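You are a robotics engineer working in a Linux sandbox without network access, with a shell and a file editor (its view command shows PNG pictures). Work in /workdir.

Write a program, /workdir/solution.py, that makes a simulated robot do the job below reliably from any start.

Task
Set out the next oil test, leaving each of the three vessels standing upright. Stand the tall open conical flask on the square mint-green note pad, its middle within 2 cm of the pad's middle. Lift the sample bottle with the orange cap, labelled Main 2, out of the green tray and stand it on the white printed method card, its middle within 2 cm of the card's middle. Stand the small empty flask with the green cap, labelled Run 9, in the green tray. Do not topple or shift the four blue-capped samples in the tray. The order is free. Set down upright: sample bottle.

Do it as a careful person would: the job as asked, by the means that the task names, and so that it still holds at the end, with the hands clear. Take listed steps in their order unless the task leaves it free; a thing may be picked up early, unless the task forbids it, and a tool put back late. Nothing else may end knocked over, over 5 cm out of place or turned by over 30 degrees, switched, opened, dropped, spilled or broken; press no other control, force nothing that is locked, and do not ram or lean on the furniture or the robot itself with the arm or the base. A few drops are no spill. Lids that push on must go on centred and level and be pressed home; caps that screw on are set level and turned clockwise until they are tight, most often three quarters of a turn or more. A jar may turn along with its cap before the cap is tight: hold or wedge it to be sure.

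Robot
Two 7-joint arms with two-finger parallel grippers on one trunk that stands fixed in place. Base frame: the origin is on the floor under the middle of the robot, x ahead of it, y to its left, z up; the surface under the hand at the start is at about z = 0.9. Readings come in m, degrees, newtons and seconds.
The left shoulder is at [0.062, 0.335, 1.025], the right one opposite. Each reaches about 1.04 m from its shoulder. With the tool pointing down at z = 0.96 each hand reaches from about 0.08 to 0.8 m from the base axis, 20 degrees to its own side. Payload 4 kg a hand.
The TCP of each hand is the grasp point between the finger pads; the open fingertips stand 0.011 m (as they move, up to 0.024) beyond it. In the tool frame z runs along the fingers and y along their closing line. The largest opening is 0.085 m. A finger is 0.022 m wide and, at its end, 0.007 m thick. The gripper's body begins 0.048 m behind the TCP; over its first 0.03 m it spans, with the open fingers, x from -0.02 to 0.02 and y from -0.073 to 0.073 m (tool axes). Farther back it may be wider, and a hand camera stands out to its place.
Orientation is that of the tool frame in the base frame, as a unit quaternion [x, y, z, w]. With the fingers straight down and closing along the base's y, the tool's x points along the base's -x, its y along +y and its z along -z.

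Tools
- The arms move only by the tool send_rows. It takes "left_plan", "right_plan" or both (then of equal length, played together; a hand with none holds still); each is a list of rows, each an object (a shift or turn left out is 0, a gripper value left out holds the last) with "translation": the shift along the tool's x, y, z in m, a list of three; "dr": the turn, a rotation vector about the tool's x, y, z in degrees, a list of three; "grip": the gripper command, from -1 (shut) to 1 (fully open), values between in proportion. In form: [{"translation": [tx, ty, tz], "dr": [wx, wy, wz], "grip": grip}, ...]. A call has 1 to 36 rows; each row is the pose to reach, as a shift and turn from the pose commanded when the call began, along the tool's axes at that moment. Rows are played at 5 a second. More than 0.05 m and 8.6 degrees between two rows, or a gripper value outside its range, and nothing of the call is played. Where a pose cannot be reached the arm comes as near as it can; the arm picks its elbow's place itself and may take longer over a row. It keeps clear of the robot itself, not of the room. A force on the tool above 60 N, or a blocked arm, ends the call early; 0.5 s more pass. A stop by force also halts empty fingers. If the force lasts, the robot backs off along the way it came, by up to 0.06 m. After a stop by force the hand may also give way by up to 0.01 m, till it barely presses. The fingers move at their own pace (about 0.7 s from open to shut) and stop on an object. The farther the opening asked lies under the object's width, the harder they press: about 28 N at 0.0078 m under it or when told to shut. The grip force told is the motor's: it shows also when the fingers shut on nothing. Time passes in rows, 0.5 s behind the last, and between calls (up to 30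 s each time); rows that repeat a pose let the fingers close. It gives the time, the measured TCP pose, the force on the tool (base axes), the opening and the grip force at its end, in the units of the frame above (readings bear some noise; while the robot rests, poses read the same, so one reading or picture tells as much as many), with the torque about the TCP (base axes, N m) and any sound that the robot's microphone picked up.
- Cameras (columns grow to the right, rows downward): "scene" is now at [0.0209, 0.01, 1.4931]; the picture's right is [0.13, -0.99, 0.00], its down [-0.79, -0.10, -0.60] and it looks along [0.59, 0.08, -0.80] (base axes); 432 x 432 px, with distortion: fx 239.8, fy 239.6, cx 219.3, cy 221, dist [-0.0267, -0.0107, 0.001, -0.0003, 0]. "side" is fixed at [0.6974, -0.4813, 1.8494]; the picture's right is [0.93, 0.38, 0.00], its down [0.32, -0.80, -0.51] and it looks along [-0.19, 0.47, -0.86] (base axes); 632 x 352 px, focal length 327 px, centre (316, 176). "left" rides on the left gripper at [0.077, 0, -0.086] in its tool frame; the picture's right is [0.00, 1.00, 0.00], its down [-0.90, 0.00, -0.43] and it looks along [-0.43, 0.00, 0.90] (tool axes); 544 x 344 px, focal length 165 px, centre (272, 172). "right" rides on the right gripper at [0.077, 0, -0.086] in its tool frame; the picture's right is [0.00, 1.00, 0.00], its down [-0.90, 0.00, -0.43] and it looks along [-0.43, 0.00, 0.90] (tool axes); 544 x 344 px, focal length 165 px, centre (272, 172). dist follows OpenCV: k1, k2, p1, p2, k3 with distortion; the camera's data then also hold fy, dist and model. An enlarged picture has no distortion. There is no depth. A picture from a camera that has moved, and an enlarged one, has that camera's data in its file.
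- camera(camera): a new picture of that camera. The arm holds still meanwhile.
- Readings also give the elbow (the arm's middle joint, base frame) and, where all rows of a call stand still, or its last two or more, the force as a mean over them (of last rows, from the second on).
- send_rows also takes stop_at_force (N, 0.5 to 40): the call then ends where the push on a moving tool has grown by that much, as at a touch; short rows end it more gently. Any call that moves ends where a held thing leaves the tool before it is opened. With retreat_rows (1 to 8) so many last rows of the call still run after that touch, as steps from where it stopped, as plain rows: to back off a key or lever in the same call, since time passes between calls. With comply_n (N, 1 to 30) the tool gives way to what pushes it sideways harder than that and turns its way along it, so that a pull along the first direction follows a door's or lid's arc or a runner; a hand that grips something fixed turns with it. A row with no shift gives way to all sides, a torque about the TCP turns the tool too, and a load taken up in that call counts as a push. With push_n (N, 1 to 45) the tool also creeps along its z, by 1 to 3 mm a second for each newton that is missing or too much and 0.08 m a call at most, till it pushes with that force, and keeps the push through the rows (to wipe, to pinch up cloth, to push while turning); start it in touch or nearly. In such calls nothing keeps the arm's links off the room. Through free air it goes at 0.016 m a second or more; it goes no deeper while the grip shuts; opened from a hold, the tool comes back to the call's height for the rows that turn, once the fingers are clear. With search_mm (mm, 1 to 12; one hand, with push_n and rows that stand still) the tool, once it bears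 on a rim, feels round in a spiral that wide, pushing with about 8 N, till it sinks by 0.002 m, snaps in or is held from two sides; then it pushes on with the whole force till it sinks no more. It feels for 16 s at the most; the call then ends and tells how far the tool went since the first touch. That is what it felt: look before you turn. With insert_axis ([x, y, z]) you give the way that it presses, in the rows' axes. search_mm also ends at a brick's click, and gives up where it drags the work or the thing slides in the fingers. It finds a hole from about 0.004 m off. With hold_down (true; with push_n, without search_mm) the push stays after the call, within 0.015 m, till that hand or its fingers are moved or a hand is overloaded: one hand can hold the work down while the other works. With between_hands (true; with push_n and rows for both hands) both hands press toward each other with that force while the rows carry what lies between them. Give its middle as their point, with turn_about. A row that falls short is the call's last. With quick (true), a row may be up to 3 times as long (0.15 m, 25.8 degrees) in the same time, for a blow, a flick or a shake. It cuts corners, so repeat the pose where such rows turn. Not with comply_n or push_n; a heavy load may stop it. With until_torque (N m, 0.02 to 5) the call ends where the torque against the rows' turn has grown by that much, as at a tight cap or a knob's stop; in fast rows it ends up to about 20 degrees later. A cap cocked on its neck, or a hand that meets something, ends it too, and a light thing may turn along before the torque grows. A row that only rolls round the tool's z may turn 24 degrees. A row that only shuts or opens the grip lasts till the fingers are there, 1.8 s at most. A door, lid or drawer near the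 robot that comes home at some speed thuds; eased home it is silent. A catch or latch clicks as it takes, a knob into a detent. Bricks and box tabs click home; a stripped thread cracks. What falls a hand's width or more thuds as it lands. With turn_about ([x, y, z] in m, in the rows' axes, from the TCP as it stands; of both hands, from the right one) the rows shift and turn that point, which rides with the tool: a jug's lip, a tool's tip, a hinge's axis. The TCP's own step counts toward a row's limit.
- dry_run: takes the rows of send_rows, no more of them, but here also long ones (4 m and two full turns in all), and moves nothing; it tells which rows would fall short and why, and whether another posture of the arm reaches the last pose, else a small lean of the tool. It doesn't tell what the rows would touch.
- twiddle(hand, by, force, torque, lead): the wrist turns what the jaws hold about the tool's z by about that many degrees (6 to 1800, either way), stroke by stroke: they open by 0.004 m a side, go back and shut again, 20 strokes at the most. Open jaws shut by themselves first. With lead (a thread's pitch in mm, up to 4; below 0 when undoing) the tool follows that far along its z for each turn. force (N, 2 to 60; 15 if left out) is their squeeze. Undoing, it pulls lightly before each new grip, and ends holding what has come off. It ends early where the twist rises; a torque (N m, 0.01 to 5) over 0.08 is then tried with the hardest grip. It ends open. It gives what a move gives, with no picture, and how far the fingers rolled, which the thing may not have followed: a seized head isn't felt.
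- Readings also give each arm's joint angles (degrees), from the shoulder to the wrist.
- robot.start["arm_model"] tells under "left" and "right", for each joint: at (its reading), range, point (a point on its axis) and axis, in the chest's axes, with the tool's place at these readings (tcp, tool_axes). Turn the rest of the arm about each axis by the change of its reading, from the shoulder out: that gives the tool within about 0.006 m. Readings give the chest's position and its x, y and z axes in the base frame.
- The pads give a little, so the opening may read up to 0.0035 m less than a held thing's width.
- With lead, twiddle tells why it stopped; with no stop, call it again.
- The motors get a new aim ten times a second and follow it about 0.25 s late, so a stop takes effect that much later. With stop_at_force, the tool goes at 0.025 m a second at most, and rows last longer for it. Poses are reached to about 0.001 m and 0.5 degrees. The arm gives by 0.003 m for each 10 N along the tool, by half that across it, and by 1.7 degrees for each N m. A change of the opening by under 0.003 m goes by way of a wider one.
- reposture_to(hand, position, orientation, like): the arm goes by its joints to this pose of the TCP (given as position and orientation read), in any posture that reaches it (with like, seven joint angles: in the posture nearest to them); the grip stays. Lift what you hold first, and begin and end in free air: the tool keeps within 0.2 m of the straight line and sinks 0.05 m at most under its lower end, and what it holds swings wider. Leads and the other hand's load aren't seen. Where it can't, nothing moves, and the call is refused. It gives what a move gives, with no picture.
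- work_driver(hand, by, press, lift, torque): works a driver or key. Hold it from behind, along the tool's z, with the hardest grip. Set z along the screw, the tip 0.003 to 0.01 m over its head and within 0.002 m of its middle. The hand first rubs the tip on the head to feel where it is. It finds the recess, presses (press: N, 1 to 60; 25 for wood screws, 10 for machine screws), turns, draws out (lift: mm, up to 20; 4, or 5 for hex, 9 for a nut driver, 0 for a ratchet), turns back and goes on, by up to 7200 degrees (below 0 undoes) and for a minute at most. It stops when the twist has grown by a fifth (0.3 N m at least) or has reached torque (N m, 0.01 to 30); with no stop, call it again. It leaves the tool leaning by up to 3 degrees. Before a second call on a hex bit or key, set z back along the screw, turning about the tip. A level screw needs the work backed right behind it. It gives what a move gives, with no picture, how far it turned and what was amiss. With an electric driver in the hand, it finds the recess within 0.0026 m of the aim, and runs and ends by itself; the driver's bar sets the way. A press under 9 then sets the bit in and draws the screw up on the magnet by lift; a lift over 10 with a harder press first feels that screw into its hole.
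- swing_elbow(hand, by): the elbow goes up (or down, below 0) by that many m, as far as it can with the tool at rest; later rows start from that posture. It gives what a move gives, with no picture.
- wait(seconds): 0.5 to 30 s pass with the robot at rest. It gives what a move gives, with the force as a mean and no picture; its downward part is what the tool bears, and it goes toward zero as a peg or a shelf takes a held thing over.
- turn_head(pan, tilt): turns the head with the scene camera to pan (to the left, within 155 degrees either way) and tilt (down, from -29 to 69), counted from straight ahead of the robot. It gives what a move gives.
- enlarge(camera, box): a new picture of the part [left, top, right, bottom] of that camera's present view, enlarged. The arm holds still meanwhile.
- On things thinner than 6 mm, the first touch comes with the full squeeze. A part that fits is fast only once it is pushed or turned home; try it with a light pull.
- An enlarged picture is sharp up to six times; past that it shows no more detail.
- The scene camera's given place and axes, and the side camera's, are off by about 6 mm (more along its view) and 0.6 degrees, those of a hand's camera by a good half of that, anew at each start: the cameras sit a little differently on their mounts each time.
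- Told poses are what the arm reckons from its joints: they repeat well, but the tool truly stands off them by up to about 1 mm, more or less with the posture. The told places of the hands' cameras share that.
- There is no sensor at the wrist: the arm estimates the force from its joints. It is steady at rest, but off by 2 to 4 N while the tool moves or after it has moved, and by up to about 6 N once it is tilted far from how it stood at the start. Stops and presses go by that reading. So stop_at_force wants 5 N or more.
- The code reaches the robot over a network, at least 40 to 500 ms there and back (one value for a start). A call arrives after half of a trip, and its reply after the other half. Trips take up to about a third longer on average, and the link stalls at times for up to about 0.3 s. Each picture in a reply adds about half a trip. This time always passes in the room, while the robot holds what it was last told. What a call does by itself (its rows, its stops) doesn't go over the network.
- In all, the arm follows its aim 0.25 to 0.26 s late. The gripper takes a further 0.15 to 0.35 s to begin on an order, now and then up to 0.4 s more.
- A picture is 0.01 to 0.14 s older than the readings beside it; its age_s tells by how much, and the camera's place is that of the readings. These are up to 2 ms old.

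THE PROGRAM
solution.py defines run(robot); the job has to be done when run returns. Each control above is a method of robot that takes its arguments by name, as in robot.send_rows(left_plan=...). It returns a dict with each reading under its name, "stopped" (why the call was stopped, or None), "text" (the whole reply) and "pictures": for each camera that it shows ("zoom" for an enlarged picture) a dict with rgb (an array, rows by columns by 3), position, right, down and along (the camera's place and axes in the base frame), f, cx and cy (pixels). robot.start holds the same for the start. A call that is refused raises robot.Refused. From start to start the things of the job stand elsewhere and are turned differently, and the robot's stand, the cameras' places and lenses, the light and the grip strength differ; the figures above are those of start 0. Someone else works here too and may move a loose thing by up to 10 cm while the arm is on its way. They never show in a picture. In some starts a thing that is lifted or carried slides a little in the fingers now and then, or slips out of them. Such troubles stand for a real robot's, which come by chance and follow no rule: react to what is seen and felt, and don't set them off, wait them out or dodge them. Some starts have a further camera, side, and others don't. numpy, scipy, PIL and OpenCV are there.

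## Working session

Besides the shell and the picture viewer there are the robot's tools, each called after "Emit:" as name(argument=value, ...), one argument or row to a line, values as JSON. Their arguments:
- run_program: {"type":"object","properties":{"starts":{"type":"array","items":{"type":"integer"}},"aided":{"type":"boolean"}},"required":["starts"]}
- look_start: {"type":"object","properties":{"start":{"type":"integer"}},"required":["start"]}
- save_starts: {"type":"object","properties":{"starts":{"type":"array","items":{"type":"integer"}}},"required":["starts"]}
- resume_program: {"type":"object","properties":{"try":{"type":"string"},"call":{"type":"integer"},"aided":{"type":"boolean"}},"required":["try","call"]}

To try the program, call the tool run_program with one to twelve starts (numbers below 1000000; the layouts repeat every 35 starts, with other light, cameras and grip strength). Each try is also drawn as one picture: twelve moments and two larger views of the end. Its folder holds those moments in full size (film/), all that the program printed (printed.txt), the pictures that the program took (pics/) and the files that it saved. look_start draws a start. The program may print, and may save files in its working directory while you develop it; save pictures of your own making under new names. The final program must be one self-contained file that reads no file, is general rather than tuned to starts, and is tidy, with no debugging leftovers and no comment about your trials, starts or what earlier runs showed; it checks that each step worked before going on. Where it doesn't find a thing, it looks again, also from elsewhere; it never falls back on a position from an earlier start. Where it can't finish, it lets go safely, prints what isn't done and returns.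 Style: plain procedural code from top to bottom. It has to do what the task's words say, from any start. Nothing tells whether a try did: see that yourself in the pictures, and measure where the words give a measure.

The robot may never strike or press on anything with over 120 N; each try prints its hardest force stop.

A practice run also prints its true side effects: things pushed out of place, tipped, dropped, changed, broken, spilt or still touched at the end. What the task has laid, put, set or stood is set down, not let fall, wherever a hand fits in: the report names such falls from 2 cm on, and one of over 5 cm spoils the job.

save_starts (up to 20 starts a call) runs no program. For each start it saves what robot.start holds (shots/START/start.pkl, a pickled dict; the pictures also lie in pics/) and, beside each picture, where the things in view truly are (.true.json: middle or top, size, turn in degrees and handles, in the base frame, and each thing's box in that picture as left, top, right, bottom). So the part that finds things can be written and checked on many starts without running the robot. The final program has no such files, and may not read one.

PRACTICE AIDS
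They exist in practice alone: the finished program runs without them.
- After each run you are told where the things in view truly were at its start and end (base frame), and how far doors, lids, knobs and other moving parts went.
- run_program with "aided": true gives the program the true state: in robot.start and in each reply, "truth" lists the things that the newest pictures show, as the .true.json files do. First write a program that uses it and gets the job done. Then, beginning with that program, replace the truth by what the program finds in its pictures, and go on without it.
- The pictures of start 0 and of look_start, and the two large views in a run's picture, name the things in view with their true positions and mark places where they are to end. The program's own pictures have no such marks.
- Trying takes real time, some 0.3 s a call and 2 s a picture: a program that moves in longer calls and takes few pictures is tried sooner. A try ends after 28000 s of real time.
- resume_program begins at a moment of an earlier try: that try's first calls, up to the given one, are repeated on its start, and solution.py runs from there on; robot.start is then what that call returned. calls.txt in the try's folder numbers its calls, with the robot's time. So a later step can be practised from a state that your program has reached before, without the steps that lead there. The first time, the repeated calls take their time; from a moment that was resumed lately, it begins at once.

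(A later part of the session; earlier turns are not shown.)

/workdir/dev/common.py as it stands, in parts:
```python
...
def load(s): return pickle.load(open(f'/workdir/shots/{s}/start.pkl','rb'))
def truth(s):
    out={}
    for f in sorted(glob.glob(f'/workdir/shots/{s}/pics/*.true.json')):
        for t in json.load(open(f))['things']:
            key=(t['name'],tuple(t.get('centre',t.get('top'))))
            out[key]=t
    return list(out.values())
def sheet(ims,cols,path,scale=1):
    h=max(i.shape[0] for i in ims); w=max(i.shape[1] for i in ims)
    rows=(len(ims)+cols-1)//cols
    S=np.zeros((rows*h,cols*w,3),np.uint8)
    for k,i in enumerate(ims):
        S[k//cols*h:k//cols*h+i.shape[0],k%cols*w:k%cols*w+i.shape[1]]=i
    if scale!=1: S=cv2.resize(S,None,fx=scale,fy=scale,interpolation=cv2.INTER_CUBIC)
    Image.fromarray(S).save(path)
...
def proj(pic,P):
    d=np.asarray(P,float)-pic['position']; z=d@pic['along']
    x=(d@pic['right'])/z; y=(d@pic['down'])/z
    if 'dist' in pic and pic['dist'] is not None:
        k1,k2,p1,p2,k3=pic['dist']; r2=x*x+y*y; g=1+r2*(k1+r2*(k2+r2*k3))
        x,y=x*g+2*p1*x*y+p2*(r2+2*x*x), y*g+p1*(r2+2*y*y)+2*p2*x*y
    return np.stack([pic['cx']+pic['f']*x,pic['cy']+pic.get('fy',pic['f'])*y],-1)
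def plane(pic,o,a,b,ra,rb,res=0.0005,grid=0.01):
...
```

Emit:
run_program(
  starts=[1,3,4,5,6,7,8,9,10,11],
  aided=true,
)

```text
start 1: the program ran to its end; ended at 119 s after 102 calls; force stops 0; side effects: none; picture: runs/005_start1/film.png
truly, at the start (base frame, m): conical flask middle [0.288, 0.232, 0.972], turned -27.0 degrees; mint note pad middle [0.286, -0.01, 0.904], turned -5.0 degrees; sample bottle middle [0.812, -0.246, 0.942], turned -135.0 degrees; method card middle [0.636, -0.213, 0.9], turned -93.0 degrees; sample flask middle [0.33, -0.2, 0.945], turned -90.0 degrees; green tray top [0.805, -0.169, 0.903], turned -90.0 degrees; sample flask middle [0.778, -0.095, 0.949], turned -132.0 degrees; sample flask middle [0.843, -0.187, 0.949], turned -128.0 degrees; sample bottle middle [0.76, -0.164, 0.942], turned -128.0 degrees; sample bottle middle [0.742, -0.215, 0.942], turned -140.0 degrees; boiling flask middle [0.676, 0.188, 1.081], turned -90.0 degrees; mantle heat switch middle [0.538, 0.177, 0.964], turned to -0.0 degrees (shut 0.0, open 24.0); steel elbow middle [0.676, 0.22, 1.216], turned -90.0 degrees; stirrer dial middle [0.531, 0.232, 0.965], turned to 0.0 degrees (shut 0.0, open 270.0); screw cap middle [0.33, -0.2, 0.985], turned -90.0 degrees; heating mantle middle [0.684, 0.205, 0.999], turned -90.0 degrees
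truly, at the end (base frame, m): conical flask middle [0.286, -0.01, 0.98], turned -59.0 degrees; mint note pad middle [0.286, -0.01, 0.904], turned -5.0 degrees; sample bottle middle [0.636, -0.213, 0.939], turned -135.0 degrees; method card middle [0.637, -0.214, 0.9], turned -92.0 degrees; sample flask middle [0.851, -0.11, 0.949], turned -154.0 degrees; green tray top [0.806, -0.169, 0.903], turned -90.0 degrees; sample flask middle [0.779, -0.095, 0.949], turned -132.0 degrees; sample flask middle [0.844, -0.187, 0.949], turned -128.0 degrees; sample bottle middle [0.76, -0.164, 0.942], turned -128.0 degrees; sample bottle middle [0.742, -0.214, 0.942], turned -140.0 degrees; cork ring middle [0.55, -0.45, 0.915], turned -90.0 degrees; blue shop towel middle [0.52, -0.093, 0.9], its own corners [[0.448, 0.04, 0.902], [0.456, -0.23, 0.9], [0.591, -0.226, 0.9], [0.583, 0.044, 0.9]], 100% lying open; steel hose barb middle [0.545, -0.099, 0.914], turned -90.0 degrees; mantle heat switch middle [0.538, 0.177, 0.964], turned to -0.0 degrees (shut 0.0, open 24.0); white blanking plug middle [0.557, -0.072, 0.911], turned -90.0 degrees; lab beaker middle [0.63, -0.67, 0.947], turned -60.0 degrees
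truly, parts that move: mantle heat switch turns from 0 (shut) to 24 (open) degrees: -0 at the start, -0 to -0 on the way, -0 at the end; stirrer dial turns from 0 (shut) to 270 (open) degrees: 0 at the start, 0 to 0 on the way, 0 at the end; big flange clamp turns from 0 (shut) to 60 (open) degrees: -0 at the start, -0 to -0 on the way, -0 at the end; black joint clamp turns from 0 (shut) to 100 (open) degrees: 0 at the start, 0 to 0 on the way, 0 at the end; joint clamp lock screw turns from 0 (shut) to 180 (open) degrees: 0 at the start, 0 to 0 on the way, 0 at the end

start 3: the program ran to its end; ended at 100 s after 119 calls; force stops 0; side effects: none; picture: runs/005_start3/film.png
truly, at the start (base frame, m): conical flask middle [0.319, 0.325, 0.972], turned 163.0 degrees; mint note pad middle [0.358, -0.093, 0.904], turned 163.0 degrees; sample bottle middle [0.812, -0.246, 0.942], turned -135.0 degrees; method card middle [0.636, -0.214, 0.9], turned -93.0 degrees; sample flask middle [0.33, -0.2, 0.945], turned -90.0 degrees; green tray top [0.805, -0.169, 0.903], turned -90.0 degrees; sample flask middle [0.778, -0.095, 0.949], turned -132.0 degrees; sample flask middle [0.843, -0.187, 0.949], turned -128.0 degrees; sample bottle middle [0.76, -0.164, 0.942], turned -128.0 degrees; sample bottle middle [0.742, -0.215, 0.942], turned -140.0 degrees; screw cap middle [0.33, -0.2, 0.985], turned -90.0 degrees; mantle heat switch middle [0.538, 0.176, 0.964], turned to -0.0 degrees (shut 0.0, open 24.0); stirrer dial middle [0.531, 0.231, 0.965], turned to 0.0 degrees (shut 0.0, open 270.0); steel elbow middle [0.676, 0.22, 1.216], turned -90.0 degrees; blue shop towel middle [0.52, -0.093, 0.9], its own corners [[0.448, 0.04, 0.902],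 [0.456, -0.23, 0.9], [0.591, -0.226, 0.9], [0.583, 0.044, 0.9]], 100% lying open; cork ring middle [0.55, -0.45, 0.915], turned -90.0 degrees
truly, at the end (base frame, m): conical flask middle [0.358, -0.093, 0.98], turned 115.0 degrees; mint note pad middle [0.358, -0.093, 0.904], turned 163.0 degrees; sample bottle middle [0.636, -0.213, 0.939], turned -139.0 degrees; method card middle [0.636, -0.213, 0.9], turned -92.0 degrees; sample flask middle [0.851, -0.112, 0.949], turned -154.0 degrees; green tray top [0.805, -0.169, 0.903], turned -90.0 degrees; sample flask middle [0.778, -0.095, 0.949], turned -132.0 degrees; sample flask middle [0.843, -0.187, 0.949], turned -128.0 degrees; sample bottle middle [0.76, -0.164, 0.942], turned -128.0 degrees; sample bottle middle [0.742, -0.215, 0.942], turned -140.0 degrees; blue shop towel middle [0.52, -0.093, 0.9], its own corners [[0.448, 0.04, 0.902], [0.456, -0.23, 0.9], [0.591, -0.226, 0.9], [0.583, 0.044, 0.9]], 100% lying open; steel hose barb middle [0.545, -0.099, 0.914], turned -90.0 degrees; white blanking plug middle [0.557, -0.073, 0.911], turned -90.0 degrees; centring ring middle [0.573, -0.116, 0.905], turned -90.0 degrees; cork ring middle [0.55, -0.45, 0.915], turned -90.0 degrees; screw cap middle [0.636, -0.213, 0.971], turned -139.0 degrees
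truly, parts that move: mantle heat switch turns from 0 (shut) to 24 (open) degrees: -0 at the start, -0 to -0 on the way, -0 at the end; stirrer dial turns from 0 (shut) to 270 (open) degrees: 0 at the start, 0 to 0 on the way, 0 at the end; black joint clamp turns from 0 (shut) to 100 (open) degrees: 0 at the start, 0 to 0 on the way, 0 at the end; big flange clamp turns from 0 (shut) to 60 (open) degrees: -0 at the start, -0 to -0 on the way, -0 at the end; joint clamp lock screw turns from 0 (shut) to 180 (open) degrees: 0 at the start, 0 to 0 on the way, 0 at the end

start 4: the program ran to its end; ended at 82 s after 103 calls; force stops 0; side effects: none; picture: runs/005_start4/film.png
truly, at the start (base frame, m): conical flask middle [0.315, 0.161, 0.972], turned -23.0 degrees; mint note pad middle [0.287, -0.019, 0.904], turned 58.0 degrees; sample bottle middle [0.812, -0.246, 0.942], turned -135.0 degrees; method card middle [0.636, -0.214, 0.9], turned -93.0 degrees; sample flask middle [0.33, -0.2, 0.945], turned -90.0 degrees; green tray top [0.805, -0.169, 0.903], turned -90.0 degrees; sample flask middle [0.778, -0.095, 0.949], turned -132.0 degrees; sample flask middle [0.843, -0.187, 0.949], turned -128.0 degrees; sample bottle middle [0.76, -0.164, 0.942], turned -128.0 degrees; sample bottle middle [0.742, -0.215, 0.942], turned -140.0 degrees; screw cap middle [0.33, -0.2, 0.985], turned -90.0 degrees; mantle heat switch middle [0.538, 0.176, 0.964], turned to -0.0 degrees (shut 0.0, open 24.0); stirrer dial middle [0.531, 0.231, 0.965], turned to 0.0 degrees (shut 0.0, open 270.0); blue shop towel middle [0.52, -0.093, 0.9], its own corners [[0.448, 0.04, 0.902], [0.456, -0.23, 0.9], [0.591, -0.226, 0.9], [0.583, 0.044, 0.9]],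 100% lying open; boiling flask middle [0.676, 0.187, 1.081], turned -90.0 degrees; white blanking plug middle [0.557, -0.073, 0.911], turned -90.0 degrees
truly, at the end (base frame, m): conical flask middle [0.287, -0.019, 0.98], turned -46.0 degrees; mint note pad middle [0.287, -0.019, 0.904], turned 58.0 degrees; sample bottle middle [0.637, -0.215, 0.939], turned -135.0 degrees; method card middle [0.636, -0.213, 0.9], turned -92.0 degrees; sample flask middle [0.851, -0.11, 0.949], turned -154.0 degrees; green tray top [0.805, -0.169, 0.903], turned -90.0 degrees; sample flask middle [0.778, -0.095, 0.949], turned -132.0 degrees; sample flask middle [0.843, -0.187, 0.949], turned -128.0 degrees; sample bottle middle [0.76, -0.164, 0.942], turned -128.0 degrees; sample bottle middle [0.742, -0.215, 0.942], turned -140.0 degrees; cork ring middle [0.55, -0.45, 0.915], turned -90.0 degrees; blue shop towel middle [0.52, -0.093, 0.9], its own corners [[0.448, 0.04, 0.902], [0.456, -0.23, 0.9], [0.591, -0.226, 0.9], [0.583, 0.044, 0.9]], 100% lying open; steel hose barb middle [0.545, -0.099, 0.914], turned -90.0 degrees; white blanking plug middle [0.557, -0.073, 0.911], turned -90.0 degrees; mantle heat switch middle [0.538, 0.176, 0.964], turned to -0.0 degrees (shut 0.0, open 24.0); lab beaker middle [0.63, -0.67, 0.947], turned -60.0 degrees
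truly, parts that move: mantle heat switch turns from 0 (shut) to 24 (open) degrees: -0 at the start, -0 to -0 on the way, -0 at the end; stirrer dial turns from 0 (shut) to 270 (open) degrees: 0 at the start, 0 to 0 on the way, 0 at the end; big flange clamp turns from 0 (shut) to 60 (open) degrees: -0 at the start, -0 to -0 on the way, -0 at the end; black joint clamp turns from 0 (shut) to 100 (open) degrees: 0 at the start, 0 to 0 on the way, 0 at the end

start 5: the program ran to its end; ended at 107 s after 105 calls; force stops 0; side effects: none; picture: runs/005_start5/film.png
truly, at the start (base frame, m): conical flask middle [0.406, 0.057, 0.972], turned 165.0 degrees; mint note pad middle [0.433, -0.084, 0.904], turned 85.0 degrees; sample bottle middle [0.912, -0.246, 0.942], turned -135.0 degrees; method card middle [0.736, -0.213, 0.9], turned -93.0 degrees; sample flask middle [0.43, -0.2, 0.945], turned -90.0 degrees; green tray top [0.905, -0.169, 0.903], turned -90.0 degrees; sample flask middle [0.878, -0.095, 0.949], turned -132.0 degrees; sample flask middle [0.943, -0.187, 0.949], turned -128.0 degrees; sample bottle middle [0.86, -0.164, 0.942], turned -128.0 degrees; sample bottle middle [0.842, -0.215, 0.942], turned -140.0 degrees; screw cap middle [0.43, -0.2, 0.985], turned -90.0 degrees; mantle heat switch middle [0.638, 0.177, 0.964], turned to -0.0 degrees (shut 0.0, open 24.0); stirrer dial middle [0.631, 0.232, 0.965], turned to 0.0 degrees (shut 0.0, open 270.0); blue shop towel middle [0.62, -0.093, 0.9], its own corners [[0.548, 0.04, 0.902], [0.556, -0.23, 0.9], [0.691, -0.226, 0.9], [0.683, 0.044, 0.9]], 100% lying open; steel hose barb middle [0.645, -0.099, 0.914], turned -90.0 degrees; centring ring middle [0.673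, -0.116, 0.905], turned -90.0 degrees
truly, at the end (base frame, m): conical flask middle [0.432, -0.084, 0.98], turned 155.0 degrees; mint note pad middle [0.433, -0.084, 0.904], turned 85.0 degrees; sample bottle middle [0.736, -0.212, 0.939], turned -135.0 degrees; method card middle [0.736, -0.213, 0.9], turned -92.0 degrees; sample flask middle [0.952, -0.11, 0.949], turned -141.0 degrees; green tray top [0.906, -0.169, 0.903], turned -90.0 degrees; sample flask middle [0.879, -0.095, 0.949], turned -132.0 degrees; sample flask middle [0.944, -0.187, 0.949], turned -128.0 degrees; sample bottle middle [0.86, -0.164, 0.942], turned -128.0 degrees; sample bottle middle [0.842, -0.215, 0.942], turned -140.0 degrees; blue shop towel middle [0.62, -0.093, 0.9], its own corners [[0.548, 0.04, 0.902], [0.556, -0.23, 0.9], [0.691, -0.226, 0.9], [0.683, 0.044, 0.9]], 100% lying open; steel hose barb middle [0.645, -0.099, 0.914], turned -90.0 degrees; white blanking plug middle [0.657, -0.072, 0.911], turned -90.0 degrees; centring ring middle [0.673, -0.116, 0.905], turned -90.0 degrees; screw cap middle [0.736, -0.212, 0.971], turned -135.0 degrees; mantle heat switch middle [0.638, 0.177, 0.964], turned to -0.0 degrees (shut 0.0, open 24.0)
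truly, parts that move: mantle heat switch turns from 0 (shut) to 24 (open) degrees: -0 at the start, -0 to -0 on the way, -0 at the end; stirrer dial turns from 0 (shut) to 270 (open) degrees: 0 at the start, 0 to 0 on the way, 0 at the end; joint clamp lock screw turns from 0 (shut) to 180 (open) degrees: 0 at the start, 0 to 0 on the way, 0 at the end; black joint clamp turns from 0 (shut) to 100 (open) degrees: 0 at the start, 0 to 0 on the way, 0 at the end

start 6: the program ran to its end; ended at 104 s after 111 calls; force stops 0; side effects: none; picture: runs/005_start6/film.png
truly, at the start (base frame, m): conical flask middle [0.402, 0.166, 0.972], turned -14.0 degrees; mint note pad middle [0.377, 0.019, 0.904], turned 175.0 degrees; sample bottle middle [0.812, -0.196, 0.942], turned -135.0 degrees; method card middle [0.636, -0.164, 0.9], turned -93.0 degrees; sample flask middle [0.33, -0.15, 0.945], turned -90.0 degrees; green tray top [0.805, -0.119, 0.903], turned -90.0 degrees; sample flask middle [0.778, -0.045, 0.949], turned -132.0 degrees; sample flask middle [0.843, -0.137, 0.949], turned -128.0 degrees; sample bottle middle [0.76, -0.114, 0.942], turned -128.0 degrees; sample bottle middle [0.742, -0.165, 0.942], turned -140.0 degrees; screw cap middle [0.33, -0.15, 0.985], turned -90.0 degrees; mantle heat switch middle [0.538, 0.226, 0.964], turned to -0.0 degrees (shut 0.0, open 24.0); stirrer dial middle [0.531, 0.281, 0.965], turned to 0.0 degrees (shut 0.0, open 270.0); cork ring middle [0.55, -0.4, 0.915], turned -90.0 degrees; steel hose barb middle [0.545, -0.049, 0.914], turned -90.0 degrees; blue shop towel middle [0.52, -0.043, 0.9], its own corners [[0.448, 0.09, 0.902], [0.456, -0.18, 0.9], [0.591, -0.176, 0.9], [0.583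, 0.094, 0.9]], 100% lying open
truly, at the end (base frame, m): conical flask middle [0.377, 0.02, 0.98], turned -33.0 degrees; mint note pad middle [0.377, 0.019, 0.904], turned 175.0 degrees; sample bottle middle [0.638, -0.164, 0.939], turned -135.0 degrees; method card middle [0.637, -0.163, 0.9], turned -92.0 degrees; sample flask middle [0.851, -0.061, 0.949], turned -151.0 degrees; green tray top [0.805, -0.119, 0.903], turned -90.0 degrees; sample flask middle [0.778, -0.045, 0.949], turned -132.0 degrees; sample flask middle [0.843, -0.137, 0.949], turned -128.0 degrees; sample bottle middle [0.76, -0.114, 0.942], turned -128.0 degrees; sample bottle middle [0.742, -0.165, 0.942], turned -140.0 degrees; blue shop towel middle [0.52, -0.043, 0.9], its own corners [[0.448, 0.09, 0.902], [0.456, -0.18, 0.9], [0.591, -0.176, 0.9], [0.583, 0.094, 0.9]], 100% lying open; steel hose barb middle [0.545, -0.049, 0.914], turned -90.0 degrees; white blanking plug middle [0.557, -0.023, 0.911], turned -90.0 degrees; centring ring middle [0.573, -0.066, 0.905], turned -90.0 degrees; mantle heat switch middle [0.538, 0.226, 0.964], turned to -0.0 degrees (shut 0.0, open 24.0); cork ring middle [0.55, -0.4, 0.915], turned -90.0 degrees
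truly, parts that move: mantle heat switch turns from 0 (shut) to 24 (open) degrees: -0 at the start, -0 to -0 on the way, -0 at the end; stirrer dial turns from 0 (shut) to 270 (open) degrees: 0 at the start, 0 to 0 on the way, 0 at the end; joint clamp lock screw turns from 0 (shut) to 180 (open) degrees: 0 at the start, 0 to 0 on the way, 0 at the end; big flange clamp turns from 0 (shut) to 60 (open) degrees: -0 at the start, -0 to -0 on the way, -0 at the end; black joint clamp turns from 0 (shut) to 100 (open) degrees: 0 at the start, 0 to 0 on the way, 0 at the end

start 7: the program ran to its end; ended at 91 s after 103 calls; force stops 0; side effects: none; picture: runs/005_start7/film.png
truly, at the start (base frame, m): conical flask middle [0.359, 0.088, 0.972], turned -119.0 degrees; mint note pad middle [0.297, -0.152, 0.904], turned -176.0 degrees; sample bottle middle [0.812, -0.346, 0.942], turned -135.0 degrees; method card middle [0.636, -0.314, 0.9], turned -93.0 degrees; sample flask middle [0.33, -0.3, 0.945], turned -90.0 degrees; green tray top [0.805, -0.269, 0.903], turned -90.0 degrees; sample flask middle [0.778, -0.195, 0.949], turned -132.0 degrees; sample flask middle [0.843, -0.287, 0.949], turned -128.0 degrees; sample bottle middle [0.76, -0.264, 0.942], turned -128.0 degrees; sample bottle middle [0.742, -0.315, 0.942], turned -140.0 degrees; screw cap middle [0.33, -0.3, 0.985], turned -90.0 degrees; mantle heat switch middle [0.538, 0.076, 0.964], turned to -0.0 degrees (shut 0.0, open 24.0); stirrer dial middle [0.531, 0.131, 0.965], turned to 0.0 degrees (shut 0.0, open 270.0); cork ring middle [0.55, -0.55, 0.915], turned -90.0 degrees; boiling flask middle [0.676, 0.087, 1.081], turned -90.0 degrees; steel elbow middle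 [0.676, 0.12, 1.216], turned -90.0 degrees
truly, at the end (base frame, m): conical flask middle [0.296, -0.152, 0.98], turned -143.0 degrees; mint note pad middle [0.297, -0.152, 0.904], turned -176.0 degrees; sample bottle middle [0.636, -0.315, 0.939], turned -135.0 degrees; method card middle [0.637, -0.314, 0.9], turned -93.0 degrees; sample flask middle [0.852, -0.211, 0.949], turned -161.0 degrees; green tray top [0.805, -0.269, 0.903], turned -90.0 degrees; sample flask middle [0.778, -0.195, 0.949], turned -132.0 degrees; sample flask middle [0.843, -0.287, 0.949], turned -128.0 degrees; sample bottle middle [0.76, -0.264, 0.942], turned -128.0 degrees; sample bottle middle [0.742, -0.315, 0.942], turned -140.0 degrees; cork ring middle [0.55, -0.55, 0.915], turned -90.0 degrees; blue shop towel middle [0.519, -0.193, 0.9], its own corners [[0.448, -0.06, 0.902], [0.456, -0.33, 0.9], [0.591, -0.326, 0.9], [0.583, -0.056, 0.9]], 100% lying open; steel hose barb middle [0.545, -0.199, 0.914], turned -90.0 degrees; white blanking plug middle [0.557, -0.173, 0.911], turned -90.0 degrees; centring ring middle [0.573, -0.216, 0.905], turned -90.0 degrees; mantle heat switch middle [0.538, 0.076, 0.964], turned to -0.0 degrees (shut 0.0, open 24.0)
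truly, parts that move: mantle heat switch turns from 0 (shut) to 24 (open) degrees: -0 at the start, -0 to -0 on the way, -0 at the end; stirrer dial turns from 0 (shut) to 270 (open) degrees: 0 at the start, 0 to 0 on the way, 0 at the end; big flange clamp turns from 0 (shut) to 60 (open) degrees: -0 at the start, -0 to -0 on the way, -0 at the end; joint clamp lock screw turns from 0 (shut) to 180 (open) degrees: 0 at the start, 0 to 0 on the way, 0 at the end; black joint clamp turns from 0 (shut) to 100 (open) degrees: 0 at the start, 0 to 0 on the way, 0 at the end

start 8: the program ran to its end; ended at 93 s after 111 calls; force stops 0; side effects: none; picture: runs/005_start8/film.png
truly, at the start (base frame, m): conical flask middle [0.368, 0.258, 0.972], turned 35.0 degrees; mint note pad middle [0.397, 0.037, 0.904], turned -149.0 degrees; sample bottle middle [0.862, -0.296, 0.942], turned -135.0 degrees; method card middle [0.686, -0.264, 0.9], turned -93.0 degrees; sample flask middle [0.38, -0.25, 0.945], turned -90.0 degrees; sample flask middle [0.828, -0.145, 0.949], turned -132.0 degrees; sample flask middle [0.893, -0.237, 0.949], turned -128.0 degrees; sample bottle middle [0.81, -0.214, 0.942], turned -128.0 degrees; sample bottle middle [0.792, -0.265, 0.942], turned -140.0 degrees; screw cap middle [0.38, -0.25, 0.985], turned -90.0 degrees; mantle heat switch middle [0.588, 0.126, 0.964], turned to -0.0 degrees (shut 0.0, open 24.0); stirrer dial middle [0.581, 0.181, 0.965], turned to 0.0 degrees (shut 0.0, open 270.0); steel elbow middle [0.726, 0.17, 1.216], turned -90.0 degrees; big flange clamp middle [0.713, 0.212, 1.243], turned to -0.0 degrees (shut 0.0, open 60.0); boiling flask middle [0.726, 0.137, 1.081], turned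 -90.0 degrees; heating mantle middle [0.734, 0.155, 0.999], turned -90.0 degrees
truly, at the end (base frame, m): conical flask middle [0.398, 0.037, 0.98], turned 8.0 degrees; mint note pad middle [0.397, 0.037, 0.904], turned -149.0 degrees; sample bottle middle [0.687, -0.264, 0.939], turned -135.0 degrees; method card middle [0.687, -0.264, 0.9], turned -93.0 degrees; sample flask middle [0.901, -0.16, 0.949], turned -152.0 degrees; green tray top [0.855, -0.219, 0.903], turned -90.0 degrees; sample flask middle [0.828, -0.145, 0.949], turned -132.0 degrees; sample flask middle [0.893, -0.237, 0.949], turned -128.0 degrees; sample bottle middle [0.81, -0.214, 0.942], turned -128.0 degrees; sample bottle middle [0.792, -0.265, 0.942], turned -140.0 degrees; mantle heat switch middle [0.588, 0.126, 0.964], turned to -0.0 degrees (shut 0.0, open 24.0); stirrer dial middle [0.581, 0.181, 0.965], turned to 0.0 degrees (shut 0.0, open 270.0); cork ring middle [0.6, -0.5, 0.915], turned -90.0 degrees; blue shop towel middle [0.569, -0.143, 0.9], its own corners [[0.498, -0.01, 0.902], [0.506, -0.28, 0.9], [0.641, -0.276, 0.9], [0.633, -0.006, 0.9]], 100% lying open; white blanking plug middle [0.607, -0.123, 0.911], turned -90.0 degrees; steel hose barb middle [0.595, -0.149, 0.914], turned -90.0 degrees
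truly, parts that move: mantle heat switch turns from 0 (shut) to 24 (open) degrees: -0 at the start, -0 to -0 on the way, -0 at the end; stirrer dial turns from 0 (shut) to 270 (open) degrees: 0 at the start, 0 to 0 on the way, 0 at the end; big flange clamp turns from 0 (shut) to 60 (open) degrees: -0 at the start, -0 to -0 on the way, -0 at the end; joint clamp lock screw turns from 0 (shut) to 180 (open) degrees: 0 at the start, 0 to 0 on the way, 0 at the end; black joint clamp turns from 0 (shut) to 100 (open) degrees: 0 at the start, 0 to 0 on the way, 0 at the end

start 9: the program ran to its end; ended at 117 s after 103 calls; force stops 0; side effects: none; picture: runs/005_start9/film.png
truly, at the start (base frame, m): conical flask middle [0.284, 0.207, 0.972], turned 66.0 degrees; mint note pad middle [0.364, -0.031, 0.904], turned 107.0 degrees; sample bottle middle [0.812, -0.246, 0.942], turned -135.0 degrees; method card middle [0.636, -0.214, 0.9], turned -93.0 degrees; sample flask middle [0.33, -0.2, 0.945], turned -90.0 degrees; sample flask middle [0.778, -0.095, 0.949], turned -132.0 degrees; sample flask middle [0.843, -0.187, 0.949], turned -128.0 degrees; sample bottle middle [0.76, -0.164, 0.942], turned -128.0 degrees; sample bottle middle [0.742, -0.215, 0.942], turned -140.0 degrees; mantle heat switch middle [0.538, 0.176, 0.964], turned to -0.0 degrees (shut 0.0, open 24.0); stirrer dial middle [0.531, 0.231, 0.965], turned to 0.0 degrees (shut 0.0, open 270.0); screw cap middle [0.33, -0.2, 0.985], turned -90.0 degrees; boiling flask middle [0.676, 0.187, 1.081], turned -90.0 degrees; steel elbow middle [0.676, 0.22, 1.216], turned -90.0 degrees; heating mantle middle [0.684, 0.205, 0.999], turned -90.0 degrees; white blanking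 plug middle [0.557, -0.073, 0.911], turned -90.0 degrees
truly, at the end (base frame, m): conical flask middle [0.364, -0.031, 0.98], turned 45.0 degrees; mint note pad middle [0.364, -0.031, 0.904], turned 107.0 degrees; sample bottle middle [0.636, -0.213, 0.939], turned -135.0 degrees; method card middle [0.637, -0.213, 0.9], turned -92.0 degrees; sample flask middle [0.851, -0.11, 0.949], turned -154.0 degrees; sample flask middle [0.778, -0.095, 0.949], turned -132.0 degrees; sample flask middle [0.843, -0.187, 0.949], turned -128.0 degrees; sample bottle middle [0.76, -0.164, 0.942], turned -128.0 degrees; sample bottle middle [0.742, -0.215, 0.942], turned -140.0 degrees; blue shop towel middle [0.52, -0.093, 0.9], its own corners [[0.448, 0.04, 0.902], [0.456, -0.23, 0.9], [0.591, -0.226, 0.9], [0.583, 0.044, 0.9]], 100% lying open; steel hose barb middle [0.545, -0.099, 0.914], turned -90.0 degrees; white blanking plug middle [0.557, -0.073, 0.911], turned -90.0 degrees; mantle heat switch middle [0.538, 0.176, 0.964], turned to -0.0 degrees (shut 0.0, open 24.0); centring ring middle [0.573, -0.116, 0.905], turned -90.0 degrees; cork ring middle [0.55, -0.45, 0.915], turned -90.0 degrees; stirrer dial middle [0.531, 0.231, 0.965], turned to 0.0 degrees (shut 0.0, open 270.0)
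truly, parts that move: mantle heat switch turns from 0 (shut) to 24 (open) degrees: -0 at the start, -0 to -0 on the way, -0 at the end; stirrer dial turns from 0 (shut) to 270 (open) degrees: 0 at the start, 0 to 0 on the way, 0 at the end; big flange clamp turns from 0 (shut) to 60 (open) degrees: -0 at the start, -0 to -0 on the way, -0 at the end; joint clamp lock screw turns from 0 (shut) to 180 (open) degrees: 0 at the start, 0 to 0 on the way, 0 at the end; black joint clamp turns from 0 (shut) to 100 (open) degrees: 0 at the start, 0 to 0 on the way, 0 at the end

start 10: the program ran to its end; ended at 90 s after 104 calls; force stops 0; side effects: none; picture: runs/005_start10/film.png
truly, at the start (base frame, m): conical flask middle [0.329, 0.101, 0.972], turned 83.0 degrees; mint note pad middle [0.273, -0.015, 0.904], turned 14.0 degrees; sample bottle middle [0.812, -0.346, 0.942], turned -135.0 degrees; method card middle [0.636, -0.314, 0.9], turned -93.0 degrees; sample flask middle [0.33, -0.3, 0.945], turned -90.0 degrees; green tray top [0.805, -0.269, 0.903], turned -90.0 degrees; sample flask middle [0.778, -0.195, 0.949], turned -132.0 degrees; sample flask middle [0.843, -0.287, 0.949], turned -128.0 degrees; sample bottle middle [0.76, -0.264, 0.942], turned -128.0 degrees; sample bottle middle [0.742, -0.315, 0.942], turned -140.0 degrees; screw cap middle [0.33, -0.3, 0.985], turned -90.0 degrees; mantle heat switch middle [0.538, 0.076, 0.964], turned to -0.0 degrees (shut 0.0, open 24.0); steel elbow middle [0.676, 0.12, 1.216], turned -90.0 degrees; stirrer dial middle [0.531, 0.131, 0.965], turned to 0.0 degrees (shut 0.0, open 270.0); boiling flask middle [0.676, 0.087, 1.081], turned -90.0 degrees; big flange clamp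 middle [0.663, 0.162, 1.243], turned to -0.0 degrees (shut 0.0, open 60.0)
truly, at the end (base frame, m): conical flask middle [0.273, -0.014, 0.98], turned 65.0 degrees; mint note pad middle [0.272, -0.015, 0.904], turned 14.0 degrees; sample bottle middle [0.637, -0.313, 0.939], turned -136.0 degrees; method card middle [0.636, -0.314, 0.9], turned -92.0 degrees; sample flask middle [0.851, -0.211, 0.949], turned -161.0 degrees; green tray top [0.805, -0.269, 0.903], turned -90.0 degrees; sample flask middle [0.778, -0.195, 0.949], turned -132.0 degrees; sample flask middle [0.843, -0.287, 0.949], turned -128.0 degrees; sample bottle middle [0.76, -0.264, 0.942], turned -128.0 degrees; sample bottle middle [0.742, -0.315, 0.942], turned -140.0 degrees; cork ring middle [0.55, -0.55, 0.915], turned -90.0 degrees; mantle heat switch middle [0.538, 0.076, 0.964], turned to -0.0 degrees (shut 0.0, open 24.0); stirrer dial middle [0.531, 0.131, 0.965], turned to 0.0 degrees (shut 0.0, open 270.0); screw cap middle [0.637, -0.313, 0.971], turned -136.0 degrees; blue shop towel middle [0.519, -0.193, 0.9], its own corners [[0.448, -0.06, 0.902], [0.456, -0.33, 0.9], [0.591, -0.326, 0.9], [0.583, -0.056, 0.9]], 100% lying open; white blanking plug middle [0.557, -0.173, 0.911], turned -90.0 degrees
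truly, parts that move: mantle heat switch turns from 0 (shut) to 24 (open) degrees: -0 at the start, -0 to -0 on the way, -0 at the end; stirrer dial turns from 0 (shut) to 270 (open) degrees: 0 at the start, 0 to 0 on the way, 0 at the end; big flange clamp turns from 0 (shut) to 60 (open) degrees: -0 at the start, -0 to -0 on the way, -0 at the end; joint clamp lock screw turns from 0 (shut) to 180 (open) degrees: 0 at the start, 0 to 0 on the way, 0 at the end; black joint clamp turns from 0 (shut) to 100 (open) degrees: 0 at the start, 0 to 0 on the way, 0 at the end

start 11: the program ran to its end; ended at 118 s after 107 calls; force stops 0; side effects: none; picture: runs/005_start11/film.png
truly, at the start (base frame, m): conical flask middle [0.357, 0.275, 0.972], turned -45.0 degrees; mint note pad middle [0.334, -0.094, 0.904], turned -93.0 degrees; sample bottle middle [0.812, -0.246, 0.942], turned -135.0 degrees; method card middle [0.636, -0.214, 0.9], turned -93.0 degrees; sample flask middle [0.33, -0.2, 0.945], turned -90.0 degrees; green tray top [0.805, -0.169, 0.903], turned -90.0 degrees; sample flask middle [0.778, -0.095, 0.949], turned -132.0 degrees; sample flask middle [0.843, -0.187, 0.949], turned -128.0 degrees; sample bottle middle [0.76, -0.164, 0.942], turned -128.0 degrees; sample bottle middle [0.742, -0.215, 0.942], turned -140.0 degrees; screw cap middle [0.33, -0.2, 0.985], turned -90.0 degrees; mantle heat switch middle [0.538, 0.176, 0.964], turned to -0.0 degrees (shut 0.0, open 24.0); stirrer dial middle [0.531, 0.231, 0.965], turned to 0.0 degrees (shut 0.0, open 270.0); boiling flask middle [0.676, 0.187, 1.081], turned -90.0 degrees; steel elbow middle [0.676, 0.22, 1.216], turned -90.0 degrees; heating mantle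 middle [0.684, 0.205, 0.999], turned -90.0 degrees
truly, at the end (base frame, m): conical flask middle [0.334, -0.094, 0.98], turned -89.0 degrees; mint note pad middle [0.334, -0.094, 0.904], turned -92.0 degrees; sample bottle middle [0.637, -0.213, 0.939], turned -135.0 degrees; method card middle [0.637, -0.213, 0.9], turned -93.0 degrees; sample flask middle [0.85, -0.111, 0.949], turned -154.0 degrees; green tray top [0.805, -0.169, 0.903], turned -90.0 degrees; sample flask middle [0.778, -0.095, 0.949], turned -132.0 degrees; sample flask middle [0.843, -0.187, 0.949], turned -128.0 degrees; sample bottle middle [0.76, -0.164, 0.942], turned -128.0 degrees; sample bottle middle [0.742, -0.215, 0.942], turned -140.0 degrees; blue shop towel middle [0.52, -0.093, 0.9], its own corners [[0.448, 0.04, 0.902], [0.456, -0.23, 0.9], [0.591, -0.226, 0.9], [0.583, 0.044, 0.9]], 100% lying open; steel hose barb middle [0.545, -0.099, 0.914], turned -90.0 degrees; white blanking plug middle [0.557, -0.073, 0.911], turned -90.0 degrees; cork ring middle [0.55, -0.45, 0.915], turned -90.0 degrees; centring ring middle [0.573, -0.116, 0.905], turned -90.0 degrees; screw cap middle [0.637, -0.213, 0.971], turned -135.0 degrees
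truly, parts that move: mantle heat switch turns from 0 (shut) to 24 (open) degrees: -0 at the start, -0 to -0 on the way, -0 at the end; stirrer dial turns from 0 (shut) to 270 (open) degrees: 0 at the start, 0 to 0 on the way, 0 at the end; big flange clamp turns from 0 (shut) to 60 (open) degrees: -0 at the start, -0 to -0 on the way, -0 at the end; black joint clamp turns from 0 (shut) to 100 (open) degrees: 0 at the start, 0 to 0 on the way, 0 at the end
```

```bash
cd /workdir/runs; for s in 1 3 4 5 6 7 8 9 10 11; do echo "== $s"; grep -h "EVENT\|MOVED" 005_start$s/log.txt | cut -c1-220; done; grep reposture 005_start7/log.txt 005_start4/log.txt | cut -c1-170
```

```text
== 1
== 3
#28 EVENT LOST bottle lift stopped in row 7 (right hand): the held thing left the tool; the commanded pose is now the measured one [ 0.8079 -0.2471  1.0703] [ 0.813 -0.247  0.942] 0
== 4
== 5
== 6
#82    see conical [0.421, 0.243, 0.972] tilt 0 rel [ 19.  76. -93.] MOVED
#86    see conical [0.425, 0.256, 0.972] tilt 0 rel [  4.  13. -93.] MOVED
== 7
== 8
#82    see conical [0.432, 0.282, 0.972] tilt 0 rel [ 64.  23. -93.] MOVED
#86    see conical [0.445, 0.287, 0.972] tilt 0 rel [ 13.   5. -93.] MOVED
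== 9
== 10
#28 EVENT SLID bottle lift [  0.  -0. -12.] 1 0.0384
== 11
#82    see conical [0.324, 0.353, 0.972] tilt 0 rel [-33.  77. -92.] MOVED
005_start7/log.txt:#2 reposture 7.3 [-77.7, 19.7, -112.9, 83.4, 18.6, 103.8, 88.2] [0.3304, 0.3, 1.1903] None
005_start7/log.txt:#6 reposture 16.3 [-56.1, 21.5, -85.1, 78.2, 28.0, 75.1, -15.2] [0.5399, -0.2996, 1.1904] None
005_start4/log.txt:#2 reposture 6.8 [-77.8, 20.0, -113.2, 83.5, 18.7, 103.8, 88.0] [0.3303, 0.3002, 1.1906] None
005_start4/log.txt:#6 reposture 16.3 [-56.3, 21.4, -85.0, 78.4, 28.1, 74.7, -15.0] [0.5405, -0.2999, 1.1896] None
```

```bash
cd /workdir/dev; cat >> common.py <<'E'
import os,re
def loadpic(path):
    j={k:(np.array(v) if isinstance(v,list) else v) for k,v in json.load(open(path[:-4]+'.json')).items()}
    j['rgb']=np.array(Image.open(path).convert('RGB')); return j
def runpics(d):
    calls=pickle.load(open(d+'/calls.pkl','rb')); out=[]
    for f in sorted(glob.glob(d+'/pics/*.png')):
        n,c=os.path.basename(f)[:-4].split('_'); n=int(n)
        name,kw,r=calls[n]
        out.append(dict(n=n,cam=kw.get('camera',c),zoom=c=='zoom',path=f,r=r,truth=r.get('truth',[]),read=[x[2] for x in calls[:n+1] if 'left_position' in x[2]][-1]))
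    return out
E
cat > c1.py <<'E'
from common import *
res={}
for s in range(20):
    d=load(s); T=truth(s); card=np.array([t for t in T if t['name']=='method card'][0]['centre']); tray=card+[0.169,0.045,0.003]
    pad=np.array([t for t in T if t['name']=='mint note pad'][0]['centre'])
    pts=dict(orange=tray+[0.007,-0.077,0.081],blue=tray+[-0.027,0.074,0.094],navy=tray+[-0.063,-0.046,0.081],tray=tray+[0.05,0.06,0],green=card+[-0.306,0.014,0.094],pad=pad,towel=card+[-0.14,0.06,0],cork=card+[-0.086,-0.195,0.03])
    for c,pic in d['pictures'].items():
        hsv=cv2.cvtColor(pic['rgb'].astype(np.float32)/255,cv2.COLOR_RGB2HSV)
        for k,P in pts.items():
            u,v=proj(pic,P).astype(int)
            if 4<u<hsv.shape[1]-5 and 4<v<hsv.shape[0]-5:
                w=hsv[v-4:v+5,u-4:u+5].reshape(-1,3); h0=dict(orange=28,blue=225,navy=240,tray=95,green=130,pad=150,towel=210,cork=25)[k]
                w=w[(abs(w[:,0]-h0)<(22 if k in('green','tray') else 35))&(w[:,1]>0.15)&(w[:,2]>0.15)]
                if len(w)>12: res.setdefault(k,[]).append(np.median(w,0))
for k,v in res.items():
    v=np.array(v); print(k,len(v),*[np.round(np.percentile(v[:,i],[0,5,50,95,100]),2).tolist() for i in range(3)])
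ims=[]
for s in (1,3,4,5,6,7,8,9,10,11):
    P=runpics(f'../runs/005_start{s}'); card=np.array([t for t in truth(s) if t['name']=='method card'][0]['centre'])
    sel=[p for p in P if p['zoom'] and p['cam']=='right'][0], [p for p in P if p['zoom'] and p['cam']=='scene'][-1], [p for p in P if p['zoom'] and p['cam']=='right' and p['n']>[q for q in P if q['zoom'] and q['cam']=='scene'][-1]['n']][0]
    for p in sel: ims.append(plane(loadpic(p['path']),card,[0,1,0],[1,0,0],(0.1,-0.1),(0.08,-0.08),0.0007,0))
sheet(ims,6,'../view/a.png')
E
python3 c1.py
```

```text
orange 56 [23.69, 24.51, 28.6, 33.82, 35.95] [0.64, 0.67, 0.87, 0.96, 0.98] [0.45, 0.51, 0.85, 1.0, 1.0]
blue 68 [217.88, 221.38, 226.7, 229.58, 231.18] [0.64, 0.68, 0.84, 0.9, 0.92] [0.25, 0.32, 0.57, 0.87, 0.94]
navy 57 [231.82, 234.24, 237.07, 244.13, 248.37] [0.35, 0.41, 0.7, 0.8, 0.81] [0.2, 0.24, 0.31, 0.48, 0.52]
tray 73 [79.0, 85.84, 94.04, 100.22, 101.54] [0.31, 0.41, 0.61, 0.78, 0.82] [0.27, 0.32, 0.42, 0.55, 0.63]
green 71 [111.29, 115.88, 123.95, 128.17, 129.87] [0.42, 0.49, 0.66, 0.72, 0.74] [0.32, 0.41, 0.53, 0.64, 0.7]
pad 79 [124.0, 129.74, 145.85, 155.57, 159.71] [0.23, 0.29, 0.36, 0.41, 0.43] [0.47, 0.52, 0.65, 0.82, 0.85]
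towel 76 [198.0, 203.42, 208.0, 212.25, 219.31] [0.17, 0.18, 0.28, 0.35, 0.39] [0.44, 0.48, 0.63, 0.78, 0.85]
cork 65 [17.14, 24.3, 26.09, 27.95, 28.38] [0.17, 0.55, 0.67, 0.73, 0.76] [0.17, 0.26, 0.47, 0.61, 0.67]Traceback (most recent call last):
  File "/workdir/dev/c1.py", line 19, in <module>
    P=runpics(f'../runs/005_start{s}'); card=np.array([t for t in truth(s) if t['name']=='method card'][0]['centre'])
  File "/workdir/dev/common.py", line 50, in runpics
    name,kw,r=calls[n]
              ~~~~~^^^
IndexError: list index out of range
```

View /workdir/view/a.png

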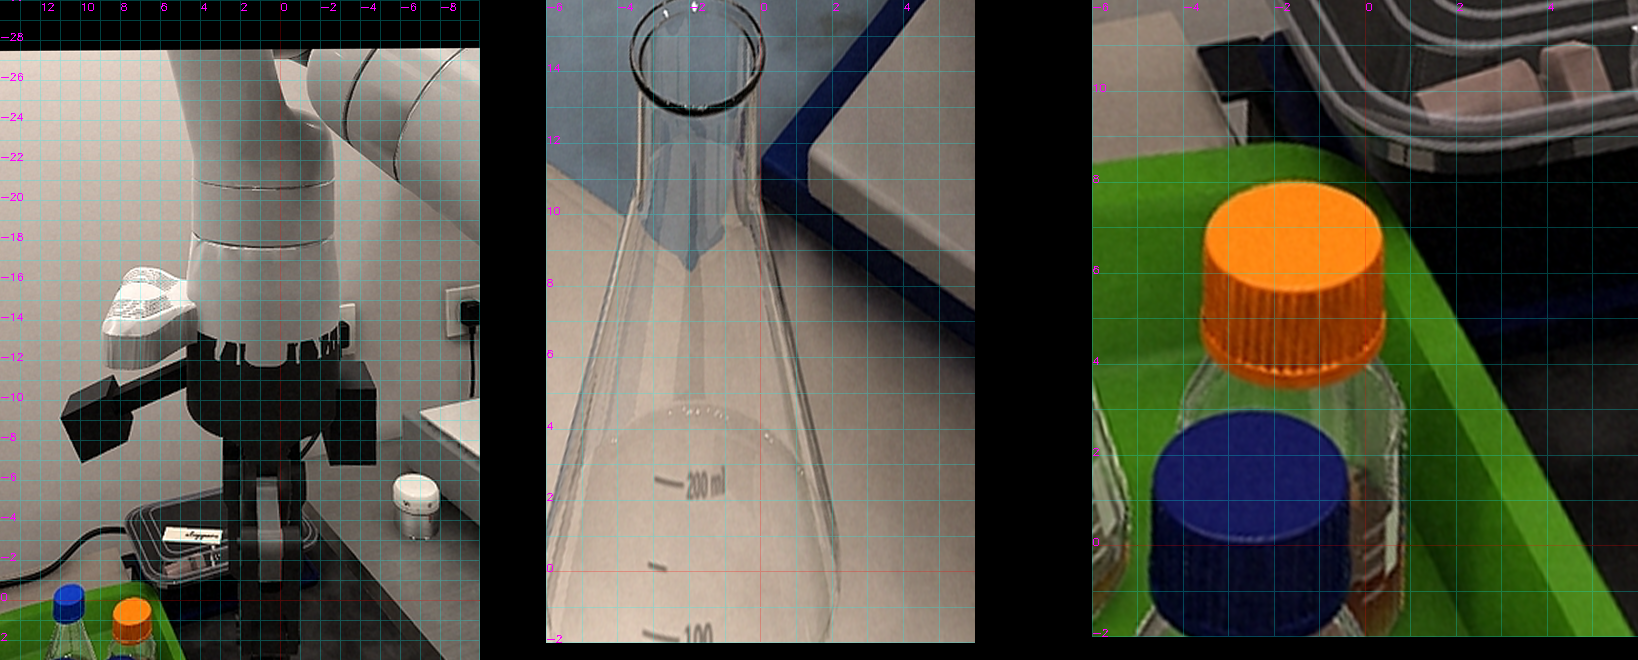

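```bash
cd /workdir/runs/005_start1; ls pics | grep png | tr '\n' ' '; head -14 calls.txt; tail -2 calls.txt; python3 -c "
import pickle
c=pickle.load(open('calls.pkl','rb')); print(len(c)); print([x[0] for x in c[:14]])"
```

```text
000_left.png 000_right.png 000_scene.png 000_side.png 004_left.png 005_zoom.png 010_scene.png 011_right.png 013_right.png 014_zoom.png 017_right.png 018_zoom.png 020_right.png 021_zoom.png 024_right.png 025_zoom.png 027_right.png 029_right.png 032_right.png 033_zoom.png 034_scene.png 035_zoom.png 036_right.png 038_right.png 039_scene.png 040_zoom.png 041_right.png 043_right.png 046_right.png 049_right.png 050_zoom.png 054_right.png 055_zoom.png 057_right.png 058_zoom.png 061_right.png 063_right.png 066_right.png 067_zoom.png 069_right.png 072_right.png 074_right.png 077_right.png 078_zoom.png 080_right.png 084_right.png 085_zoom.png 090_left.png 091_zoom.png 093_left.png 094_zoom.png 097_left.png 099_left.png 101_left.png 102_zoom.png 104_left.png 106_left.png 107_left.png 110_left.png 111_zoom.png 113_left.png 117_left.png 118_zoom.png 119_scene.png 1 1.9 s send_rows
2 7.5 s reposture_to
3 7.8 s camera
4 8.3 s enlarge
5 9.5 s send_rows
6 18.8 s reposture_to
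7 20.4 s turn_head
8 20.7 s camera
9 21.2 s camera
10 23.1 s send_rows
11 23.4 s camera
12 23.9 s enlarge
13 26.8 s send_rows
14 27.1 s camera
101 118.0 s enlarge
102 118.4 s camera
103
['start', 'send_rows', 'reposture_to', 'camera', 'enlarge', 'send_rows', 'reposture_to', 'turn_head', 'camera', 'camera', 'send_rows', 'camera', 'enlarge', 'send_rows']
```

```bash
cd /workdir/dev; cat >> common.py <<'E'
def runpics(d):
    calls=pickle.load(open(d+'/calls.pkl','rb')); out=[]
    files=[f for f in sorted(glob.glob(d+'/pics/*.png'),key=lambda f:int(os.path.basename(f).split('_')[0])) if not os.path.basename(f).startswith('000_')]
    idx=[i for i,c in enumerate(calls) if c[0] in('camera','enlarge') and 'refused' not in c[2]]
    assert len(files)==len(idx),(len(files),len(idx))
    for f,n in zip(files,idx):
        name,kw,r=calls[n]
        out.append(dict(n=n,cam=kw['camera'],zoom=name=='enlarge',path=f,r=r,truth=r.get('truth',[]),read=[x[2] for x in calls[:n+1] if 'left_position' in x[2]][-1]))
    return out
E
python3 c1.py >/dev/null
```

```text
(no output)
```

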